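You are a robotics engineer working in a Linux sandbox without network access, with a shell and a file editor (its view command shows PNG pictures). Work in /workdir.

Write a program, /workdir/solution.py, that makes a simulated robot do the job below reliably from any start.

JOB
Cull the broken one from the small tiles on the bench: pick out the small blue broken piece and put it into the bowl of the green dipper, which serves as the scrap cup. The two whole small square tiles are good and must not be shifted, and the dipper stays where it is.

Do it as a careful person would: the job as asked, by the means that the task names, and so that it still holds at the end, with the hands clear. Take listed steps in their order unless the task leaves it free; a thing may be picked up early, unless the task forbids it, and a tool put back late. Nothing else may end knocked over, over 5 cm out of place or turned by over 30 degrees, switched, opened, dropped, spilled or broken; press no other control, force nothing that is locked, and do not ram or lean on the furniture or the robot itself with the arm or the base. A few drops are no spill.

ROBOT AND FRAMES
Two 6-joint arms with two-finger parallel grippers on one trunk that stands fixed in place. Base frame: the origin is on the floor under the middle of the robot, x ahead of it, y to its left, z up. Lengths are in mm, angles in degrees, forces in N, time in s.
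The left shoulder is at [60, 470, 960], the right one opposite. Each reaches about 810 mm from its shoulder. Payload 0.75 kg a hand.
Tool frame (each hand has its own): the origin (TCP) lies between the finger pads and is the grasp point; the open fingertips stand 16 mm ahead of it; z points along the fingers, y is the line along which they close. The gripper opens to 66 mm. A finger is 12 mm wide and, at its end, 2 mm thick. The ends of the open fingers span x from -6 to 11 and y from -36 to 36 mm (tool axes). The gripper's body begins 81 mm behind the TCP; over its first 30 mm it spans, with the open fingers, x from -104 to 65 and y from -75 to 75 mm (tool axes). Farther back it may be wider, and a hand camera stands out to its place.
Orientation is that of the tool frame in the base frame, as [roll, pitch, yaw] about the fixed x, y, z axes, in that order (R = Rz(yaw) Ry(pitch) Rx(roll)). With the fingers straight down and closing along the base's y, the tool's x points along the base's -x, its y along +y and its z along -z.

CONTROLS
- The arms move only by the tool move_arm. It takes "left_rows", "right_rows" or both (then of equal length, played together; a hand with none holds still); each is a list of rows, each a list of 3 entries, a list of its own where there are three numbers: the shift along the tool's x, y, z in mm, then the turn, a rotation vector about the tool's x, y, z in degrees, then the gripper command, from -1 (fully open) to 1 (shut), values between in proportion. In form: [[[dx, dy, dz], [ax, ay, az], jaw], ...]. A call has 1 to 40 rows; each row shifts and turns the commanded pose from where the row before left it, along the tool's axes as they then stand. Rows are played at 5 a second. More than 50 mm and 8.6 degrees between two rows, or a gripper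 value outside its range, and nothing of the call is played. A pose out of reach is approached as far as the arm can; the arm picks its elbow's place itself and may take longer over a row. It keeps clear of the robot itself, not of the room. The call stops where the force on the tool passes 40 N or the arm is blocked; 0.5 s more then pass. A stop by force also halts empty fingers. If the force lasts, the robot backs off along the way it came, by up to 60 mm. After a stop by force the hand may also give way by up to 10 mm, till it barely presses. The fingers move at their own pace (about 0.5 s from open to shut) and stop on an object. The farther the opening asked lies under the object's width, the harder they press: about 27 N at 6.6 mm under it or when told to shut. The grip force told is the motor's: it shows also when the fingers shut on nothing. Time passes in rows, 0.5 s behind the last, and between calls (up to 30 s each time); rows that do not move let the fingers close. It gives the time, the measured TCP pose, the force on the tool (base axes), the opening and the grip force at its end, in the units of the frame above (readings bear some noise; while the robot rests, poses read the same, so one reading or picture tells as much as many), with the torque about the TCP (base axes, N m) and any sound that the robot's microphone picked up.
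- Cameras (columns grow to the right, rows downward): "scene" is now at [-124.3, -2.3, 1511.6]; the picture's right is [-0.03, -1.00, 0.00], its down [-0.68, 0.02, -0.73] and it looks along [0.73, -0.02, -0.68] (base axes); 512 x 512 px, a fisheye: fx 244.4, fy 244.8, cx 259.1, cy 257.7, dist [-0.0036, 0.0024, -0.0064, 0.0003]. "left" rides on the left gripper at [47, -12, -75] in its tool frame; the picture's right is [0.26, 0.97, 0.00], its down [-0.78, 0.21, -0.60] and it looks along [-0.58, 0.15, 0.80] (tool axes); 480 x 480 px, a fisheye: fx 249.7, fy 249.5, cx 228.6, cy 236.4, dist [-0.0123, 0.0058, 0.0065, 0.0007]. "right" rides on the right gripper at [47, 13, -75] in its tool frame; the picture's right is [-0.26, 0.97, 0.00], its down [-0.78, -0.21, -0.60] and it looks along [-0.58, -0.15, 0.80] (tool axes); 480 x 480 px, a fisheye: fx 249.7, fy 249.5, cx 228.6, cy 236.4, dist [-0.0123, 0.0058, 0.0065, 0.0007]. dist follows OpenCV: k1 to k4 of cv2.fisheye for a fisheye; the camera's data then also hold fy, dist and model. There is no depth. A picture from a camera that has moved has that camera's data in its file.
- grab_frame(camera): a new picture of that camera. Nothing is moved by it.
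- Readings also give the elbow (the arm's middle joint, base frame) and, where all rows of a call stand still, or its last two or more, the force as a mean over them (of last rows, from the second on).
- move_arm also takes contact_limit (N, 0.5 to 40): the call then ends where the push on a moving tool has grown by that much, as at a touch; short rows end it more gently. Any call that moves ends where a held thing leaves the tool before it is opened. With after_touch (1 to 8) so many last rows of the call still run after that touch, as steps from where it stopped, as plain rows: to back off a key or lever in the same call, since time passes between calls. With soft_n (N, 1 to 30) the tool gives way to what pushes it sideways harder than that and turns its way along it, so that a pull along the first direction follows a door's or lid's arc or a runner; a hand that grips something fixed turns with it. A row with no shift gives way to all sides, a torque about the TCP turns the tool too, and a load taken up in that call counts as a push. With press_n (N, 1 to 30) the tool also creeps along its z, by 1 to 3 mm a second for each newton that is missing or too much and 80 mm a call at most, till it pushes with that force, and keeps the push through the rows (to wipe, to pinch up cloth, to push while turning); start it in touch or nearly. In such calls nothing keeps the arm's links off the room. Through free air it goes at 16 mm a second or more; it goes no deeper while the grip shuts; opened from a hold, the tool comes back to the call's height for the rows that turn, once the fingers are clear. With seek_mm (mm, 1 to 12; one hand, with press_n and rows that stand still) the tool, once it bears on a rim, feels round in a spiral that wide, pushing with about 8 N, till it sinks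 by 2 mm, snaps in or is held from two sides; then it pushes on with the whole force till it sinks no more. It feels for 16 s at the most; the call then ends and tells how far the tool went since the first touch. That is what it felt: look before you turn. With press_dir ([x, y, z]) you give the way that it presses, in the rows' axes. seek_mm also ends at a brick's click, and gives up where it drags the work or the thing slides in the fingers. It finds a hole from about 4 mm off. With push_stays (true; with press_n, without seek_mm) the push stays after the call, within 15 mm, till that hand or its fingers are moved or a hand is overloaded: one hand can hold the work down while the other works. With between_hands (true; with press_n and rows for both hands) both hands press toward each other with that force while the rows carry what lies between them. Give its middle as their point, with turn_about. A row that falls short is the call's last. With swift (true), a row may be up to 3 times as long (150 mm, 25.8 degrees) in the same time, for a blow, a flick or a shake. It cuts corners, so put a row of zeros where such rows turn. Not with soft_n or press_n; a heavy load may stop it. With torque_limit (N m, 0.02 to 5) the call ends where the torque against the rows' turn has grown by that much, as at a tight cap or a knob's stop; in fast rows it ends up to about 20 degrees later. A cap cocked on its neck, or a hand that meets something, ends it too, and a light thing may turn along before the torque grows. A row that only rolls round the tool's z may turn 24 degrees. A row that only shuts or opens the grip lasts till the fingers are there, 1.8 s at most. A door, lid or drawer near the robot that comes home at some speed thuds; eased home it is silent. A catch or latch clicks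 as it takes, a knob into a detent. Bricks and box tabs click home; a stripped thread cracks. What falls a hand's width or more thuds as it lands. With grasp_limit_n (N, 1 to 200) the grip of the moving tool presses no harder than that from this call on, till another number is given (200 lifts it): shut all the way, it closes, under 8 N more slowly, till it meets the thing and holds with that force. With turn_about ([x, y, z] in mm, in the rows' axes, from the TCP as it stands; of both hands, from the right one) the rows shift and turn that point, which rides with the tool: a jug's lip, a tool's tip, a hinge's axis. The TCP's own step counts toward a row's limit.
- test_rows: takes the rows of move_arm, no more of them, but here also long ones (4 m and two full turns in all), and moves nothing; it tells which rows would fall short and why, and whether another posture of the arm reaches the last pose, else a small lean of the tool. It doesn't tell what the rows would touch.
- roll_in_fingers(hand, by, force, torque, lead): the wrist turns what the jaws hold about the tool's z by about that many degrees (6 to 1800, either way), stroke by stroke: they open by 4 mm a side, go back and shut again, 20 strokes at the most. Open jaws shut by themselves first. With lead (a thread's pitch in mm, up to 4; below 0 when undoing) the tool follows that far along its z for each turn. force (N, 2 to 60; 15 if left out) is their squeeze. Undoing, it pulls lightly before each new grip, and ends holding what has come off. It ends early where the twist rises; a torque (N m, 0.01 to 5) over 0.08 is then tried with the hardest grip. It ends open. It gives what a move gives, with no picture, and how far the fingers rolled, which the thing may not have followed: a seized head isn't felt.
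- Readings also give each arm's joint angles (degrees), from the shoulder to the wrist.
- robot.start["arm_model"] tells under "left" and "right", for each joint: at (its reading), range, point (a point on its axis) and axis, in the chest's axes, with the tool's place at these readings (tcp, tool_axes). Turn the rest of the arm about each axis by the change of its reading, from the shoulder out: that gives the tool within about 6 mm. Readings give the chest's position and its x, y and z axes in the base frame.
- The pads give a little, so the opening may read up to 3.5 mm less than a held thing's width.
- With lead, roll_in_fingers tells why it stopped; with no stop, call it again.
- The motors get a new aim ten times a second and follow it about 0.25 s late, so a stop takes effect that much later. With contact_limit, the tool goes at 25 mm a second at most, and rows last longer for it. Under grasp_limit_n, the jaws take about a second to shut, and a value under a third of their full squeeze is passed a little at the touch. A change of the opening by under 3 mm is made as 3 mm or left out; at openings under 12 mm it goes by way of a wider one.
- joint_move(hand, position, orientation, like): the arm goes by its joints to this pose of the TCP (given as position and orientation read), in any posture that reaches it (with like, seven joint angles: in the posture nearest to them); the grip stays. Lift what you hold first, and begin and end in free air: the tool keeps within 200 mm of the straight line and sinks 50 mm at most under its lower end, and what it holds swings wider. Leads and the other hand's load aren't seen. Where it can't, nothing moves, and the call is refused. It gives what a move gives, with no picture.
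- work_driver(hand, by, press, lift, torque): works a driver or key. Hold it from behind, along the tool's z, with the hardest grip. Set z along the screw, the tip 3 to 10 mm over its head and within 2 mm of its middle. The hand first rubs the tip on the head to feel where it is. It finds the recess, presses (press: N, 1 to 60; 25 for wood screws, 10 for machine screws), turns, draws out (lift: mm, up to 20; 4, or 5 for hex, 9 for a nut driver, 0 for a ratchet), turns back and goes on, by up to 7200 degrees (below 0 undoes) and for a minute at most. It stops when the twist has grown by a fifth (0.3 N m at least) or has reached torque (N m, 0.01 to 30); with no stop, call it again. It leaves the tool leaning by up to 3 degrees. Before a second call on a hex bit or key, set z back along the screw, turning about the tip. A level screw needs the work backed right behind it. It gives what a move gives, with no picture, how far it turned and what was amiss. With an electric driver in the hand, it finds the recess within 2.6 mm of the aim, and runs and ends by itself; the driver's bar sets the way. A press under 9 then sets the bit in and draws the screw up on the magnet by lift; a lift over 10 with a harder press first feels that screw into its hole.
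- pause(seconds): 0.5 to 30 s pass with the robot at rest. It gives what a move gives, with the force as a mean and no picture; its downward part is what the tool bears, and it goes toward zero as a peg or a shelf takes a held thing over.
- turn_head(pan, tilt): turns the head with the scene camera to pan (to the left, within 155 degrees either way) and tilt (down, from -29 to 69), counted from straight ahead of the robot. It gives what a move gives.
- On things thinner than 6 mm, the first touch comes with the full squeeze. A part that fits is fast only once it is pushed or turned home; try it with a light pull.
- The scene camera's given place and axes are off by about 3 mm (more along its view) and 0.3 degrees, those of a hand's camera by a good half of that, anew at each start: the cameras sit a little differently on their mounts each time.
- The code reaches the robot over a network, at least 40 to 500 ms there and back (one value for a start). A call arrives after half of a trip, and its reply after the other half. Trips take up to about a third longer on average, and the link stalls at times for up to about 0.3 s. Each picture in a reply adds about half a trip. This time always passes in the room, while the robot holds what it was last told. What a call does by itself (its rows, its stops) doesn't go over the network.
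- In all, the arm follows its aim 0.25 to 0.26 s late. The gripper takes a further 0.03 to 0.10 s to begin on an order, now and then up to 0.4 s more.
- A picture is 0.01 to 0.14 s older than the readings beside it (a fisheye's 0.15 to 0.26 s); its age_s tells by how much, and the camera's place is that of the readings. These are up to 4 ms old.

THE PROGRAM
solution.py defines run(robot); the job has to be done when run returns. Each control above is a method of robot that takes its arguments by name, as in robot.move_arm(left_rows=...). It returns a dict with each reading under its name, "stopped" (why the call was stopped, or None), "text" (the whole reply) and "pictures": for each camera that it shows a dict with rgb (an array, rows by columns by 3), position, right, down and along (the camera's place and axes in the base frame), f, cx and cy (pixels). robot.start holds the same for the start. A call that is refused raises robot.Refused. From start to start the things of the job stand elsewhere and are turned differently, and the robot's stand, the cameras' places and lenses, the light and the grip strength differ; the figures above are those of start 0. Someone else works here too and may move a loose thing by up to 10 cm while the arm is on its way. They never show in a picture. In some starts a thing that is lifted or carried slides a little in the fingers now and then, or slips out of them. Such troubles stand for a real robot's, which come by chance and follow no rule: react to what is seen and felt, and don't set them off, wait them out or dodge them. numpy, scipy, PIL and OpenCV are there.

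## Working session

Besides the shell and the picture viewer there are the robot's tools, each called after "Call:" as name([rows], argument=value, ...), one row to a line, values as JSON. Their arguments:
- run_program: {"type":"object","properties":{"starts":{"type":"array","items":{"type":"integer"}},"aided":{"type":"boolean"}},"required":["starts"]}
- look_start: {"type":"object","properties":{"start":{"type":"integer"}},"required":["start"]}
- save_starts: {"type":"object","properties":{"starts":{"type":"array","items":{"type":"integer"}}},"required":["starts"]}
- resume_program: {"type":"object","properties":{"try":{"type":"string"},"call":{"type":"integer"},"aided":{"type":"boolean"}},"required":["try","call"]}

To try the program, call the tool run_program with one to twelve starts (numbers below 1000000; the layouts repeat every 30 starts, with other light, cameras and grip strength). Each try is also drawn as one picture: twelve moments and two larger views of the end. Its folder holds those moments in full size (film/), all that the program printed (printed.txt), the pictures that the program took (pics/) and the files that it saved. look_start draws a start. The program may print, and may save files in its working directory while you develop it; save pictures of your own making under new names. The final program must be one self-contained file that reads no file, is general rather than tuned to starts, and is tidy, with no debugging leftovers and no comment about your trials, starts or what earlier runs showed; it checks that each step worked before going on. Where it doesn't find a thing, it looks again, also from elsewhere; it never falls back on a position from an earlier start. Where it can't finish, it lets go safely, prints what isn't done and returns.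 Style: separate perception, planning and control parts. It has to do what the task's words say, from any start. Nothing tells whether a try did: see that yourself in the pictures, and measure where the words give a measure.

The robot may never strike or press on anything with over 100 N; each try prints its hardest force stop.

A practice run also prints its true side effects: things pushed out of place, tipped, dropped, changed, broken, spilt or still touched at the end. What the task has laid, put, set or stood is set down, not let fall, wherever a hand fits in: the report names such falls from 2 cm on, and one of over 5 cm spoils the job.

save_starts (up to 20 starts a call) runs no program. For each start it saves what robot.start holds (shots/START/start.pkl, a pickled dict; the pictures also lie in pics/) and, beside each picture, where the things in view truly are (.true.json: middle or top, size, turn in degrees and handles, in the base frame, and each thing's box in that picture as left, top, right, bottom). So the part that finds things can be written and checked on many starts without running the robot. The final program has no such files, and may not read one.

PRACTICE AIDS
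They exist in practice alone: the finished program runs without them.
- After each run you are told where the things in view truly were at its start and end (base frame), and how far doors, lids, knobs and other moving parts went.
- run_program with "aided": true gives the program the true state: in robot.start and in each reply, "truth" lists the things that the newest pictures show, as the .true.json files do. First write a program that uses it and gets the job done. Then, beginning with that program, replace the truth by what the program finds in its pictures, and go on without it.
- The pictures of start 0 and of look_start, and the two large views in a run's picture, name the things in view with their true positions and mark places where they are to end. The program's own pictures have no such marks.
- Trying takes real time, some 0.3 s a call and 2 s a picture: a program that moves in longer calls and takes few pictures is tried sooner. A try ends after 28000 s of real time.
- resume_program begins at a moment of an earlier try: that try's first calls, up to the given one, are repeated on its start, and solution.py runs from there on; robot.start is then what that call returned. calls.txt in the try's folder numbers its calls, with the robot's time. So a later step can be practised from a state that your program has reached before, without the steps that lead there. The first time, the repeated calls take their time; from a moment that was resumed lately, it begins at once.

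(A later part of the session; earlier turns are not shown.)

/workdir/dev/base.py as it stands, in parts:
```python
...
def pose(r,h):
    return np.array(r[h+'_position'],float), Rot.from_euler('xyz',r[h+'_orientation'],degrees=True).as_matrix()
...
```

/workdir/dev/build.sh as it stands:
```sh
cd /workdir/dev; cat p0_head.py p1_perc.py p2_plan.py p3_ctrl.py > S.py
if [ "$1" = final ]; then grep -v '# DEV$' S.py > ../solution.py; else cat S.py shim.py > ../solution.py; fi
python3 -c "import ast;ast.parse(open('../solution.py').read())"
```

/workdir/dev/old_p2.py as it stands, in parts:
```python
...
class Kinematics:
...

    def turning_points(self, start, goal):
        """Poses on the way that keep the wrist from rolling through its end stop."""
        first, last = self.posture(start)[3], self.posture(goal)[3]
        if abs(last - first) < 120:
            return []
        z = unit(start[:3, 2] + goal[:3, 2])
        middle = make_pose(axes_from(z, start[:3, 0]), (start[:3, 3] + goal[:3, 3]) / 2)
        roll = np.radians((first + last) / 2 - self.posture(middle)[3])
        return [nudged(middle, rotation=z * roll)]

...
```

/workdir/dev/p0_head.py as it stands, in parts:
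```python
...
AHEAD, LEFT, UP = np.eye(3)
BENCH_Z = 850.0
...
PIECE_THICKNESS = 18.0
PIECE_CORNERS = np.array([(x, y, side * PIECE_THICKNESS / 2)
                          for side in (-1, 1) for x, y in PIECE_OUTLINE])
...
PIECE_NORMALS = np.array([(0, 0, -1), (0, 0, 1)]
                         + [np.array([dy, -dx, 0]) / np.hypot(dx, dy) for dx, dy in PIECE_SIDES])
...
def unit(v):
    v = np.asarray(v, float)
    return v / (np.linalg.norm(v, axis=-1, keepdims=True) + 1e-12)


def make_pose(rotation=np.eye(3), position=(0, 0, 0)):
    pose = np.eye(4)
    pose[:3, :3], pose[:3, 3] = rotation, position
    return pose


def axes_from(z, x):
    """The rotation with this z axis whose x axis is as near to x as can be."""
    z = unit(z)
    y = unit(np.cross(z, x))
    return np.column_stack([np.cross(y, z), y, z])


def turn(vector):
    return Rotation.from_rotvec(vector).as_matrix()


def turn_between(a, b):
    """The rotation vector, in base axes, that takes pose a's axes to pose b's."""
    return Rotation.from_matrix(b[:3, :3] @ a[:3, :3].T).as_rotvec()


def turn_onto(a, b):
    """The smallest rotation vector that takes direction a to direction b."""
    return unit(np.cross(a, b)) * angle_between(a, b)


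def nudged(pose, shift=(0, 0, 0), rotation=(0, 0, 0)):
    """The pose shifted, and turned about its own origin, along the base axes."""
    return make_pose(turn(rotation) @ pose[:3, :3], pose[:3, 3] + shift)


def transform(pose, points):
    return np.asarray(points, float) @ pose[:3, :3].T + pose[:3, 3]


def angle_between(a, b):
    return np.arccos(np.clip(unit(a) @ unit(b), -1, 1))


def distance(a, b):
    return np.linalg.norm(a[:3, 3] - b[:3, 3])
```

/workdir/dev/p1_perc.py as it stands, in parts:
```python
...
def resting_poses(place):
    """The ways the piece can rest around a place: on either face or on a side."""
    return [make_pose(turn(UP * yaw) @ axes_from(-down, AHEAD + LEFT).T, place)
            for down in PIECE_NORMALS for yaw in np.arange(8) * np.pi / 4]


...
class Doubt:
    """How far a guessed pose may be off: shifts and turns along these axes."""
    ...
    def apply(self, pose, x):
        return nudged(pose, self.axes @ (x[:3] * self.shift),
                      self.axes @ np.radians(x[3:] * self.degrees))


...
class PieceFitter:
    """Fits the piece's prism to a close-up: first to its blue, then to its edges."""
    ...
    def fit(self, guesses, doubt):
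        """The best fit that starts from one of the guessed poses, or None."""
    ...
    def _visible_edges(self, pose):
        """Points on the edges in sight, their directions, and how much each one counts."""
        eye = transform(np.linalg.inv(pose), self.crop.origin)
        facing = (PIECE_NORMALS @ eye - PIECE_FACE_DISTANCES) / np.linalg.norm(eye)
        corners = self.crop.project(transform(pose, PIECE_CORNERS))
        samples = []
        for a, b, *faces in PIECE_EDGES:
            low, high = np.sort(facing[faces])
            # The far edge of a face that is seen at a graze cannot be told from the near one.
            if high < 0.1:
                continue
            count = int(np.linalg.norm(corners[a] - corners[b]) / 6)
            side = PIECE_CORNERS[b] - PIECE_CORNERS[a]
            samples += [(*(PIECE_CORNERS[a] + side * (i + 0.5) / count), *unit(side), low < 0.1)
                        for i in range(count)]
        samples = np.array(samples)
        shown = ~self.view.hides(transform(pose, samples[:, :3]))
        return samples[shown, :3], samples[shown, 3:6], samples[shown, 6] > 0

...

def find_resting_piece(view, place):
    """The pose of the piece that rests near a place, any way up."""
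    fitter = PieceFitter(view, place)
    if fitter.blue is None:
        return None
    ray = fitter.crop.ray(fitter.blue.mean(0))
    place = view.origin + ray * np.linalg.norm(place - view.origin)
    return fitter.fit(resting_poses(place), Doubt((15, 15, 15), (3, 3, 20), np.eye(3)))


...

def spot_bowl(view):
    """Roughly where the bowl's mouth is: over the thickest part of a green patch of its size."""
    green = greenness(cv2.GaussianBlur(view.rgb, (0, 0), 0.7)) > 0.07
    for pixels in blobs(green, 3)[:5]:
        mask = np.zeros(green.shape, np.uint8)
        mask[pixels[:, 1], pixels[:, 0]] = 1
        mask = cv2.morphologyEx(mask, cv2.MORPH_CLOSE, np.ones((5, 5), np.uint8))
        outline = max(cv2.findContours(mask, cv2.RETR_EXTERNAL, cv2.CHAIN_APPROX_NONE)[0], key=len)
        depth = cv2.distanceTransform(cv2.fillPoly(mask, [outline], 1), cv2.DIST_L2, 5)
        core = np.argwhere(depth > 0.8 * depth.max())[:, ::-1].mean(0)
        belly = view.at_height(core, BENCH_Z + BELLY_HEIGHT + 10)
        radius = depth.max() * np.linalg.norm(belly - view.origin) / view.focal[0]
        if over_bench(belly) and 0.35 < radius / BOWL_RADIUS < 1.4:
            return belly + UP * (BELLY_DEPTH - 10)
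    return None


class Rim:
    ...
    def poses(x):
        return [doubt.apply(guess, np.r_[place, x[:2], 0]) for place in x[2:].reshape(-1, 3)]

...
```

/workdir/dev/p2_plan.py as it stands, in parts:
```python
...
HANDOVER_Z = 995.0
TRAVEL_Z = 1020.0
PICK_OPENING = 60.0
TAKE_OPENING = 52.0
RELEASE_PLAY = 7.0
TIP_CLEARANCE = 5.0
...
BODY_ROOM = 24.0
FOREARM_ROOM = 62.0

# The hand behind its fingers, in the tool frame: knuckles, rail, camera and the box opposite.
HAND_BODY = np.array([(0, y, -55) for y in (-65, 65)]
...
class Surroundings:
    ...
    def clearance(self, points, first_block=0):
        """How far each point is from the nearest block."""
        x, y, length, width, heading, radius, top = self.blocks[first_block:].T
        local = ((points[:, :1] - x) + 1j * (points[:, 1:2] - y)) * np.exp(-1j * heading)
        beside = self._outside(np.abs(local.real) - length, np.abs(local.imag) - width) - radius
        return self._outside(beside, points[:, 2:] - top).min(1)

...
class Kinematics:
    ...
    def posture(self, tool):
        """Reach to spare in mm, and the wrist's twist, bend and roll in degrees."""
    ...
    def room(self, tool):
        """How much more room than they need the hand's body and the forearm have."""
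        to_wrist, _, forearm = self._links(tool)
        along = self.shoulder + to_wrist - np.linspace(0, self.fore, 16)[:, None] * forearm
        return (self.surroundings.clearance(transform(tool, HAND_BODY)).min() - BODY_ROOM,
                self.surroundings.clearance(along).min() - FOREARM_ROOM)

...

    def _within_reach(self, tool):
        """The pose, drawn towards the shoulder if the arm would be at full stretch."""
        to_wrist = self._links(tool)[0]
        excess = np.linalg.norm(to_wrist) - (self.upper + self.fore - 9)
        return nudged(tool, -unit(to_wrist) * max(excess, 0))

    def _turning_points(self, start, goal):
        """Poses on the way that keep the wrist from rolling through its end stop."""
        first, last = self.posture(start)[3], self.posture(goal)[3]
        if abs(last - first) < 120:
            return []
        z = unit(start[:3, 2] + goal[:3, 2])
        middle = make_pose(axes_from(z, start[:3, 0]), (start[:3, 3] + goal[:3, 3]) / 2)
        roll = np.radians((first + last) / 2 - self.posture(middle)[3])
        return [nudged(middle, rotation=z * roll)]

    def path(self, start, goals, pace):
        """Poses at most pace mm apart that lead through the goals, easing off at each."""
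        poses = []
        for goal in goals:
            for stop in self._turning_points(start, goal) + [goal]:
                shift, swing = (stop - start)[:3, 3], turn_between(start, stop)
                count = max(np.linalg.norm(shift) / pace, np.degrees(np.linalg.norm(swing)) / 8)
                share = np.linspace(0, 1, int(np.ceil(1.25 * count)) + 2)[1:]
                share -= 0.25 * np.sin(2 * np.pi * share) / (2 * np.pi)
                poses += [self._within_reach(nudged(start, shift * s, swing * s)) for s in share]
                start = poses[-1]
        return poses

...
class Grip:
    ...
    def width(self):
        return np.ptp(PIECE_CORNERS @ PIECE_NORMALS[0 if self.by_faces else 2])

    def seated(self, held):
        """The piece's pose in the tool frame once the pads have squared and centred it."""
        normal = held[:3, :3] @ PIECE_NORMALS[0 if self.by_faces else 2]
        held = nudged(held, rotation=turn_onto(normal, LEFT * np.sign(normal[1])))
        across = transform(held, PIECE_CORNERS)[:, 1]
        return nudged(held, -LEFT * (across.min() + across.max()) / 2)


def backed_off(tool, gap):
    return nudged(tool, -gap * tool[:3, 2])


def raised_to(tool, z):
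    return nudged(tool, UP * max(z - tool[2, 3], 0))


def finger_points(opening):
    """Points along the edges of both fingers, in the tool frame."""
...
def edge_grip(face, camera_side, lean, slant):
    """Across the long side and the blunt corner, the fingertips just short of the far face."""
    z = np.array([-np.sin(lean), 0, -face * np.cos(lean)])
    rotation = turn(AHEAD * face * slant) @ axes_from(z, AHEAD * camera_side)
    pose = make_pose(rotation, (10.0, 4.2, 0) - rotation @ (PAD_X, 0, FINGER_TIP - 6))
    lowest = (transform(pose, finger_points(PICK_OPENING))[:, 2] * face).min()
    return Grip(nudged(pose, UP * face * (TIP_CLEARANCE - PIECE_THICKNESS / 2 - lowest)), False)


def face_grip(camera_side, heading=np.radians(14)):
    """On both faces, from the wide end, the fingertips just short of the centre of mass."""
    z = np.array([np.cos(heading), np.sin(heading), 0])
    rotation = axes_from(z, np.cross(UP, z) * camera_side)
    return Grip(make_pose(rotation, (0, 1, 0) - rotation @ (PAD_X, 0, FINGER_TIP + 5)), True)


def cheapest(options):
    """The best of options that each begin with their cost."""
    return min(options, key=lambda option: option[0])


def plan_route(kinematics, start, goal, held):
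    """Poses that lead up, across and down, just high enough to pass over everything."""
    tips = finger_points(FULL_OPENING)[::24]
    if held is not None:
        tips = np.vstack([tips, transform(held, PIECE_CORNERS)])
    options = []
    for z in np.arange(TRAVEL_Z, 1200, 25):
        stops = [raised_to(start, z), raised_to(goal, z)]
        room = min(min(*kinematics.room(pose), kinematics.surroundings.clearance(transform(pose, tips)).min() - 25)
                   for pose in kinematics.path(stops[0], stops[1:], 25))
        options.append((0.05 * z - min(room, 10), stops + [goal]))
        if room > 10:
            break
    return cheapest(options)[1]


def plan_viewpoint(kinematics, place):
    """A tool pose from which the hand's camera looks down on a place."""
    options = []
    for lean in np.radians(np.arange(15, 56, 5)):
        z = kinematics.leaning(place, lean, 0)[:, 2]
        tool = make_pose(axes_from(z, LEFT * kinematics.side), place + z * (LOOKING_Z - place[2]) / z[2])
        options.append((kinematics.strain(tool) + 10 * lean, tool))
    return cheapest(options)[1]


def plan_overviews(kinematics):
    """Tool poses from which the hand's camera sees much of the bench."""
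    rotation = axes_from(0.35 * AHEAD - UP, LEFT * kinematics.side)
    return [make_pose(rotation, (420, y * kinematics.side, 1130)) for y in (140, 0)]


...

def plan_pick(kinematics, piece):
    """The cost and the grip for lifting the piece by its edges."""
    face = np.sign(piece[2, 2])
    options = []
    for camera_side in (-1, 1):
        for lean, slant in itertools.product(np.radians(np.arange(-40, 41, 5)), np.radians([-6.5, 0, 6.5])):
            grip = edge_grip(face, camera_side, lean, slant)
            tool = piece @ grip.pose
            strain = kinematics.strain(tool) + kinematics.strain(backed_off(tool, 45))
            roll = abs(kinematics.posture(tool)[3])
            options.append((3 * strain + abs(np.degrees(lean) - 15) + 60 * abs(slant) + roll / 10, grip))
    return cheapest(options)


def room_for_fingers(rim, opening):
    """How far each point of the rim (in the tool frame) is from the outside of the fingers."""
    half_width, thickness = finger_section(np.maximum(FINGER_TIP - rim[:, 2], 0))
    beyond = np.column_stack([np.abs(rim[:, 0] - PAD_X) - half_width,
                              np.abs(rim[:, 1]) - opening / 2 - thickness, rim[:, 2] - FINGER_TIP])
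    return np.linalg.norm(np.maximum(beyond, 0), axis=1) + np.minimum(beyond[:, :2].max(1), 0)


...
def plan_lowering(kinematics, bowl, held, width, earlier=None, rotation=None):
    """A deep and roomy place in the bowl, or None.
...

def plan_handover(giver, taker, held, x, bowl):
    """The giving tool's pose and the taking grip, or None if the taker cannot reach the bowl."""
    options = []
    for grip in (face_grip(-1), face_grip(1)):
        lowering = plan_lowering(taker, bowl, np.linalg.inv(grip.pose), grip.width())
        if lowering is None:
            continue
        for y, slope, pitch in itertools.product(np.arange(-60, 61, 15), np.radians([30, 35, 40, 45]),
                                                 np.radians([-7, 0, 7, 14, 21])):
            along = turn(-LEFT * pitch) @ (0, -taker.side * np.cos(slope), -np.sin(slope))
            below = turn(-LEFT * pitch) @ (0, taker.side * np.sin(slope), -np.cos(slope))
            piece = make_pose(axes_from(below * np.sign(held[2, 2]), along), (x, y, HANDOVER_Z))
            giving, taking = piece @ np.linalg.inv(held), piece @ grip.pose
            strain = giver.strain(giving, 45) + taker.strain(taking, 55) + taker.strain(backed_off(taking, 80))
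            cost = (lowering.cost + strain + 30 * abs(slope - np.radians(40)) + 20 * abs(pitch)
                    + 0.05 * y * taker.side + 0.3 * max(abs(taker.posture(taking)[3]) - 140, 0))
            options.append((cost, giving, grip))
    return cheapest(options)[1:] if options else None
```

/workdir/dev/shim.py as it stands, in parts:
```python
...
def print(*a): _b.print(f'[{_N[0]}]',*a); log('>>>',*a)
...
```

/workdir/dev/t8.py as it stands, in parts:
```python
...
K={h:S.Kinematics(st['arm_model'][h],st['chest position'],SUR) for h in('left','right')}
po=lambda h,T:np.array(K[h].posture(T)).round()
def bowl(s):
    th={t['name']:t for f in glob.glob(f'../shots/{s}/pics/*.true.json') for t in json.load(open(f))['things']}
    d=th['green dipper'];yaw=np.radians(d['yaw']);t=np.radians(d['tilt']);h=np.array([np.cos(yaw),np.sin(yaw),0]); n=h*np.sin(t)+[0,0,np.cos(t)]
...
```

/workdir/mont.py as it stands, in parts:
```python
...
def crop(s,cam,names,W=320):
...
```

```bash
cd /workdir/dev; cp p1_perc.py old_p1.py; cp p2_plan.py old_p2.py; cp p3_ctrl.py old_p3.py
python3 - <<'E'
import re
def sub(path, old, new, count=1):
    s=open(path).read(); assert s.count(old)>=1,(path,old); open(path,'w').write(s.replace(old,new,count))
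# ---------------- geometry
sub('p0_head.py','''def distance(a, b):
    return np.linalg.norm(a[:3, 3] - b[:3, 3])
''','''def distance(a, b):
    return np.linalg.norm(a[:3, 3] - b[:3, 3])


def levelled(piece):
    """The pose of a resting piece, without the slight tilt that comes of the camera's error."""
    down = piece[:3, :3] @ PIECE_NORMALS[(PIECE_NORMALS @ piece[2, :3]).argmin()]
    return nudged(piece, rotation=turn_onto(down, -UP)) if angle_between(down, -UP) < 0.22 else piece
''')
# ---------------- perception
sub('p1_perc.py','samples = np.array(samples)\n','samples = np.reshape(samples, (-1, 7))\n')
s=open('p1_perc.py').read()
a=s.index('def find_resting_piece'); b=s.index('def spot_bowl')
s=s[:a]+'''def likelier(usual, unusual):
    """The usual sighting, unless it is poor and the one that the function gives is clearly better."""
    if usual is None or usual.quality > 0.72:
        return usual
    other = unusual()
    return other if other.quality > usual.quality + 0.12 else usual


def find_resting_piece(view, place):
    """The pose of the piece that rests near a place, any way up; it may lean on something."""
    fitter = PieceFitter(view, place)
    if fitter.blue is None:
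        return None
    ray = fitter.crop.ray(fitter.blue.mean(0))
    guesses = resting_poses(view.origin + ray * np.linalg.norm(place - view.origin))
    return likelier(fitter.fit(guesses, Doubt((15, 15, 15), (3, 3, 20), np.eye(3))),
                    lambda: fitter.fit(guesses, Doubt((15, 15, 15), (18, 18, 20), np.eye(3))))


def track_piece(view, guess, shift, degrees):
    """The pose of the piece, known to within about so many mm and degrees."""
    doubt = Doubt(np.ones(3) * shift, np.ones(3) * degrees, guess[:3, :3])
    return PieceFitter(view, guess[:3, 3]).fit([guess], doubt)


def track_resting_piece(view, piece):
    """The pose of the piece that rests about so."""
    doubt = Doubt((6, 6, 6), (2.5, 2.5, 4), np.eye(3))
    return PieceFitter(view, piece[:3, 3]).fit([levelled(piece)], doubt)


def track_held_piece(view):
    """The pose of the piece in the camera's own hand, where it can only slide between the pads."""
    guess, axes = view.tool @ view.held, view.tool[:3, :3]
    swung = [nudged(guess, rotation=axes[:, 1] * angle) for angle in np.radians(np.arange(-60, 61, 15))]
    fitter = PieceFitter(view, guess[:3, 3])
    return likelier(fitter.fit([guess], Doubt((4, 1.5, 4), (1, 5, 1), axes)),
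                    lambda: fitter.fit(swung, Doubt((10, 1.5, 10), (2, 10, 2), axes)))


'''+s[b:]
open('p1_perc.py','w').write(s)
# ---------------- planning
sub('p2_plan.py','PICK_OPENING = 60.0\nTAKE_OPENING = 52.0\n','EDGE_OPENING = 60.0\nFACE_OPENING = 52.0\n')
sub('p2_plan.py','finger_points(PICK_OPENING)','finger_points(EDGE_OPENING)')
sub('p2_plan.py','FOREARM_ROOM = 62.0\n','FOREARM_ROOM = 62.0\nDETOUR_COST = 120.0  # of a grip from which the piece has to be laid down and taken again\n')
sub('p2_plan.py','''    def _turning_points(self, start, goal):''','''    def turning_points(self, start, goal):''')
sub('p2_plan.py','''        for goal in goals:
            for stop in self._turning_points(start, goal) + [goal]:
                shift, swing = (stop - start)[:3, 3], turn_between(start, stop)
                count = max(np.linalg.norm(shift) / pace, np.degrees(np.linalg.norm(swing)) / 8)
                share = np.linspace(0, 1, int(np.ceil(1.25 * count)) + 2)[1:]
                share -= 0.25 * np.sin(2 * np.pi * share) / (2 * np.pi)
                poses += [self._within_reach(nudged(start, shift * s, swing * s)) for s in share]
                start = poses[-1]
''','''        for goal in goals:
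            shift, swing = (goal - start)[:3, 3], turn_between(start, goal)
            count = max(np.linalg.norm(shift) / pace, np.degrees(np.linalg.norm(swing)) / 8)
            share = np.linspace(0, 1, int(np.ceil(1.25 * count)) + 2)[1:]
            share -= 0.25 * np.sin(2 * np.pi * share) / (2 * np.pi)
            poses += [self._within_reach(nudged(start, shift * s, swing * s)) for s in share]
            start = poses[-1]
''')
sub('p2_plan.py','''        stops = [raised_to(start, z), raised_to(goal, z)]
''','''        first, last = raised_to(start, z), raised_to(goal, z)
        stops = [first, *kinematics.turning_points(first, last), last]
''')
sub('p2_plan.py','''    def _within_reach(self, tool):''','''    def awkwardness(self, tool):
        """By how many degrees the wrist leaves the range where it can follow any small correction."""
        _, twist, bend, roll = self.posture(tool)
        return np.maximum([abs(twist) - 50, 42 - bend, abs(roll) - 135], 0)

    def _within_reach(self, tool):''')
sub('p2_plan.py','''    def seated(self, held):''','''    def opening(self):
        return FACE_OPENING if self.by_faces else EDGE_OPENING

    def seated(self, held):''')
sub('p2_plan.py','''    """A tool pose from which the hand's camera looks down on a place."""''','''    """The cost of a tool pose from which the hand's camera looks down on a place, and the pose."""''')
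sub('p2_plan.py','''        options.append((kinematics.strain(tool) + 10 * lean, tool))
    return cheapest(options)[1]''','''        options.append((kinematics.strain(tool) + 10 * lean, tool))
    return cheapest(options)''')
sub('p2_plan.py','(420, y * kinematics.side, 1130)) for y in (140, 0)]','(470, y * kinematics.side, 1130)) for y in (130, 0)]')
s=open('p2_plan.py').read()
a=s.index('def plan_pick'); b=s.index('def room_for_fingers')
s=s[:a]+'''def leaves_room_for_taker(held):
    """Whether a hand that holds the piece so by its edges leans away from the wide end."""
    return held[2, 0] < -0.05


def possible_grips(piece):
    """Each grip from above with its cost: by the edges if the piece lies, by the faces if it stands."""
    if abs(piece[2, 2]) > 0.7:
        for camera_side, lean, slant in itertools.product((-1, 1), range(-45, 46, 5), (-6.5, 0, 6.5)):
            grip = edge_grip(np.sign(piece[2, 2]), camera_side, *np.radians([lean, slant]))
            detour = not leaves_room_for_taker(np.linalg.inv(grip.pose))
            yield abs(lean - 15) + abs(slant) + DETOUR_COST * detour, grip
    else:
        for camera_side, heading in itertools.product((-1, 1), range(0, 360, 10)):
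            grip = face_grip(camera_side, np.radians(heading))
            lean = np.degrees(angle_between((piece @ grip.pose)[:3, 2], -UP))
            if lean < 50:
                yield lean / 2 + np.ptp(PIECE_CORNERS @ grip.pose[:3, 0]), grip


def plan_pick(kinematics, piece):
    """The cost and the grip for lifting the piece from where it rests."""
    piece, options = levelled(piece), []
    for cost, grip in possible_grips(piece):
        tool = piece @ grip.pose
        strain = kinematics.strain(tool) + kinematics.strain(backed_off(tool, 45))
        fingers = transform(tool, finger_points(grip.opening()))
        cramp = max(-kinematics.surroundings.clearance(fingers, 1).min(), 0)
        options.append((cost + 3 * strain + 3 * cramp + abs(kinematics.posture(tool)[3]) / 10, grip))
    return cheapest(options)


def plan_laying_down(kinematics, picker, held, by_faces):
    """A tool pose that leaves the piece flat on a clear spot, where the picker can take it again."""
    surroundings = kinematics.surroundings
    # Held by its faces, the piece is set down aslant, so that it sinks onto a face.
    downs = [(0, -0.7, 1), (0, 0.7, 1)] if by_faces else [held[:3, 2] * np.sign(held[2, 2])]
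    options = []
    for down, yaw in itertools.product(downs, np.radians(np.arange(0, 360, 20))):
        rotation = turn(UP * yaw) @ turn(turn_onto(down, -UP))
        piece = make_pose(rotation) @ held
        flat = turn(turn_onto(piece[:3, 2] * np.sign(piece[2, 2]), UP)) @ piece[:3, :3]
        height = BENCH_Z + 3 - transform(piece, PIECE_CORNERS)[:, 2].min()
        for x, y in itertools.product(surroundings.tiles[0] + np.array([-25, 10, 45]), range(-90, 121, 30)):
            tool = make_pose(rotation, (x - piece[0, 3], y - piece[1, 3], height))
            spot = make_pose(flat, (x, y, BENCH_Z + PIECE_THICKNESS / 2))
            cramp = max(55 - surroundings.clearance(spot[None, :3, 3], 1)[0], 0)
            options.append((5 * cramp + 3 * kinematics.strain(tool, 12), tool, spot))
    options.sort(key=lambda option: option[0] + picker.strain(option[2] @ turned_up_grip(option[2]).pose))
    return cheapest((cost + plan_pick(picker, spot)[0], tool) for cost, tool, spot in options[:20])[1]


'''.replace("    options.sort(key=lambda option: option[0] + picker.strain(option[2] @ turned_up_grip(option[2]).pose))\n","    options.sort(key=lambda option: option[0])\n").replace('''            options.append((5 * cramp + 3 * kinematics.strain(tool, 12), tool, spot))
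''','''            taking = spot @ edge_grip(np.sign(flat[2, 2]), 1, np.radians(30), 0).pose
            far = max(25 - picker.posture(taking)[0], 0)
            options.append((5 * cramp + 3 * kinematics.strain(tool, 12) + far, tool, spot))
''')+s[b:]
a=s.index('def plan_handover')
s=s[:a]+'''def plan_takings(both_kinematics, bowl):
    """For each arm, the face grips that get the piece deep enough into the bowl, each after its cost."""
    plans = [[(plan_lowering(kinematics, bowl, np.linalg.inv(grip.pose), grip.width()), grip)
              for grip in (face_grip(-1), face_grip(1))] for kinematics in both_kinematics]
    deepest = max((plan.depth for each in plans for plan, _ in each if plan), default=0)
    return [[(plan.cost, grip) for plan, grip in each if plan and plan.depth >= min(deepest, 10)]
            for each in plans]


def plan_handover(giver, taker, held, takings):
    """The giving tool's pose and the taking grip: low over the bench and easy for both wrists."""
    along = unit((0, -taker.side, -0.9))
    below = unit(np.cross(along, AHEAD) * -taker.side)
    usual = make_pose(axes_from(below * np.sign(held[2, 2]), along),
                      (giver.surroundings.tiles[0], -20 * taker.side, HANDOVER_Z))
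    freedom = Doubt((3, 8, 2), (3, 3, 3), np.eye(3))

    def residuals(x, grip):
        piece = freedom.apply(usual, x)
        giving, taking = piece @ np.linalg.inv(held), piece @ grip.pose
        margins = np.r_[giver.margins(giving, 45), taker.margins(taking, 55),
                        taker.margins(backed_off(taking, 80), 25)]
        return np.r_[x, np.minimum(margins, 0), giver.awkwardness(giving) / 3, taker.awkwardness(taking) / 2]

    options = []
    for cost, grip in takings:
        result = least_squares(residuals, np.zeros(6), args=(grip,), max_nfev=25)
        options.append((cost + result.cost / 5, freedom.apply(usual, result.x) @ np.linalg.inv(held), grip))
    return cheapest(options)[1:]


'''
open('p2_plan.py','w').write(s)
E
sh build.sh; cat > t23.py <<'E'
from t8 import *
seen=set()
for s in (0,2,4,7,13):
    B,O=bowl(s); print('layout',s,O)
    piece=S.make_pose(S.turn(S.UP*np.radians(-90)),O+(1,-1,17))
    c,g=S.plan_pick(K['right'],piece); T=piece@g.pose; print('   pick',round(c),T[:3,2]*100,T[:3,0]*100,'left',round(S.plan_pick(K['left'],piece)[0]))
    for lean,sl in((15,6.5),(15,0),(30,0)):
      held=np.linalg.inv(S.edge_grip(1,1,np.radians(lean),np.radians(sl)).pose); held=g.seated(held)
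      for cs in(-1,1):
        t0=time.time(); gv,gr=S.plan_handover(K['right'],K['left'],held,[(0,S.face_grip(cs))]); P=gv@held; tk=P@gr.pose
        print('   ',lean,sl,cs,P[:3,3],'x',P[:3,0]*100,'z',P[:3,2]*100,'giver',po('right',gv),np.array(K['right'].room(gv)),'taker',po('left',tk),np.array(K['left'].room(tk)),'%.2fs'%(time.time()-t0))
E
python3 t23.py
```

```text
layout 0 [ 500. -130.  874.]
   pick 54 [ 11.  26. -96.] [  3. -97. -26.] left 476
    15 6.5 -1 [500. -19. 995.] x [ -2. -78. -62.] z [  0. -62.  78.] giver [ 61.  53.  59. -77.] [11. 73.] taker [ 70. -43.  42. -23.] [38. 41.] 0.07s
    15 6.5 1 [501. -27. 996.] x [  5. -74. -67.] z [ 13. -66.  74.] giver [ 45.  58.  70. -81.] [-0. 45.] taker [ 64. -29.  41. 137.] [51. 64.] 0.06s
    15 0 -1 [500. -19. 995.] x [ -2. -78. -62.] z [  0. -62.  78.] giver [ 61.  53.  59. -77.] [ 9. 71.] taker [ 70. -43.  42. -23.] [38. 41.] 0.06s
    15 0 1 [501. -27. 997.] x [  5. -74. -67.] z [ 12. -66.  74.] giver [ 45.  57.  70. -81.] [-0. 45.] taker [ 65. -29.  40. 138.] [52. 65.] 0.09s
    30 0 -1 [501. -20. 999.] x [ -3. -84. -54.] z [  2. -54.  84.] giver [ 76.  66.  57. -88.] [-1. 49.] taker [ 78. -55.  40. -14.] [32. 27.] 0.13s
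    30 0 1 [ 489.    8. 1004.] x [  8. -77. -63.] z [ 17. -61.  77.] giver [ 45.  72.  69. -88.] [-2. 23.] taker [100. -36.  35. 142.] [69. 56.] 0.14s
layout 2 [ 550. -130.  874.]
   pick 54 [ 11.  26. -96.] [  3. -97. -26.] left 699
    15 6.5 -1 [545. -12. 994.] x [  6. -77. -63.] z [-15. -63.  76.] giver [ 45.  51.  54. -81.] [27. 91.] taker [ 55. -43.  40. -13.] [32. 39.] 0.07s
    15 6.5 1 [539. -24. 995.] x [ 19. -68. -71.] z [ -5. -73.  69.] giver [ 44.  62.  62. -95.] [14. 54.] taker [ 54. -19.  36. 141.] [41. 84.] 0.07s
    15 0 -1 [545. -12. 994.] x [  6. -77. -63.] z [-15. -63.  76.] giver [ 45.  51.  54. -81.] [25. 90.] taker [ 55. -43.  40. -13.] [32. 39.] 0.06s
    15 0 1 [539. -25. 995.] x [ 19. -68. -71.] z [ -6. -73.  69.] giver [ 44.  62.  61. -95.] [13. 54.] taker [ 54. -19.  36. 141.] [41. 84.] 0.07s
    30 0 -1 [547. -17. 995.] x [  2. -84. -54.] z [ -6. -54.  84.] giver [ 45.  64.  59. -88.] [ 5. 54.] taker [ 55. -53.  41. -11.] [23. 25.] 0.09s
    30 0 1 [ 538.  -37. 1001.] x [ 15. -76. -63.] z [  0. -64.  77.] giver [ 44.  72.  68. -99.] [-1. 22.] taker [ 54. -29.  34. 144.] [37. 77.] 0.12s
layout 4 [ 450. -130.  874.]
   pick 54 [ 11.  26. -96.] [  3. -97. -26.] left 321
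    15 6.5 -1 [451. -18. 995.] x [ -9. -79. -61.] z [  0. -61.  79.] giver [101.  54.  52. -75.] [11. 78.] taker [ 99. -49.  40. -18.] [33. 35.] 0.07s
    15 6.5 1 [451. -29. 998.] x [  0. -75. -66.] z [ 14. -66.  74.] giver [ 87.  60.  64. -84.] [-0. 47.] taker [ 90. -31.  38. 138.] [43. 64.] 0.11s
    15 0 -1 [451. -18. 995.] x [ -9. -79. -61.] z [  0. -61.  79.] giver [101.  54.  52. -75.] [ 9. 77.] taker [ 99. -49.  40. -17.] [33. 35.] 0.06s
    15 0 1 [451. -30. 999.] x [  1. -75. -66.] z [ 13. -66.  74.] giver [ 88.  60.  63. -84.] [-1. 47.] taker [ 91. -31.  37. 138.] [44. 64.] 0.08s
    30 0 -1 [ 450.  -18. 1001.] x [ -9. -84. -54.] z [  3. -54.  84.] giver [120.  71.  51. -91.] [-1. 52.] taker [108. -57.  39. -12.] [31. 27.] 0.14s
    30 0 1 [ 453.  -39. 1008.] x [  6. -81. -58.] z [ 14. -57.  81.] giver [ 99.  71.  66. -95.] [-3. 23.] taker [101. -37.  29. 141.] [42. 63.] 0.15s
layout 7 [ 450. -180.  874.]
   pick 55 [ 11.  26. -96.] [  3. -97. -26.] left 510
    15 6.5 -1 [451. -33. 996.] x [ -7. -78. -62.] z [  3. -62.  78.] giver [106.  56.  55. -79.] [14. 82.] taker [ 88. -44.  40. -24.] [35. 14.] 0.16s
    15 6.5 1 [451. -26. 996.] x [ -1. -75. -67.] z [ 16. -66.  73.] giver [ 84.  60.  65. -83.] [ 2. 54.] taker [ 90. -32.  39. 137.] [45. 32.] 0.08s
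    15 0 -1 [451. -33. 996.] x [ -7. -78. -62.] z [  3. -62.  78.] giver [106.  56.  54. -79.] [13. 80.] taker [ 88. -44.  40. -24.] [34. 14.] 0.15s
    15 0 1 [451. -26. 996.] x [ -1. -75. -67.] z [ 16. -66.  74.] giver [ 83.  61.  65. -83.] [ 2. 53.] taker [ 90. -32.  39. 137.] [45. 32.] 0.08s
    30 0 -1 [449. -37. 998.] x [ -8. -84. -54.] z [ 10. -54.  83.] giver [120.  71.  57. -91.] [-1. 51.] taker [ 97. -54.  38. -20.] [29.  5.] 0.11s
    30 0 1 [ 448.  -26. 1004.] x [  3. -80. -60.] z [ 17. -59.  79.] giver [ 98.  74.  65. -94.] [-2. 30.] taker [105. -38.  33. 141.] [47. 29.] 0.14s
layout 13 [ 500. -180.  874.]
   pick 55 [ 11.  26. -96.] [  3. -97. -26.] left 696
    15 6.5 -1 [500. -28. 995.] x [ -0. -77. -63.] z [  2. -63.  77.] giver [ 63.  54.  61. -79.] [16. 79.] taker [ 64. -39.  41. -27.] [36. 18.] 0.11s
    15 6.5 1 [500. -26. 996.] x [  5. -74. -67.] z [ 13. -66.  74.] giver [ 45.  58.  70. -81.] [ 6. 56.] taker [ 64. -29.  41. 137.] [44. 37.] 0.07s
    15 0 -1 [500. -28. 995.] x [ -0. -78. -63.] z [  2. -63.  77.] giver [ 63.  54.  61. -79.] [15. 77.] taker [ 64. -39.  41. -27.] [36. 18.] 0.12s
    15 0 1 [500. -27. 996.] x [  5. -74. -67.] z [ 13. -66.  74.] giver [ 45.  58.  70. -81.] [ 6. 55.] taker [ 64. -29.  41. 137.] [44. 37.] 0.06s
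    30 0 -1 [500. -36. 997.] x [ -3. -85. -53.] z [  8. -53.  84.] giver [ 74.  66.  62. -87.] [-0. 50.] taker [ 69. -52.  39. -21.] [26.  4.] 0.10s
    30 0 1 [ 499.  -24. 1002.] x [  6. -81. -59.] z [ 20. -57.  80.] giver [ 45.  68.  73. -85.] [-2. 28.] taker [ 78. -38.  36. 141.] [44. 27.] 0.12s
```

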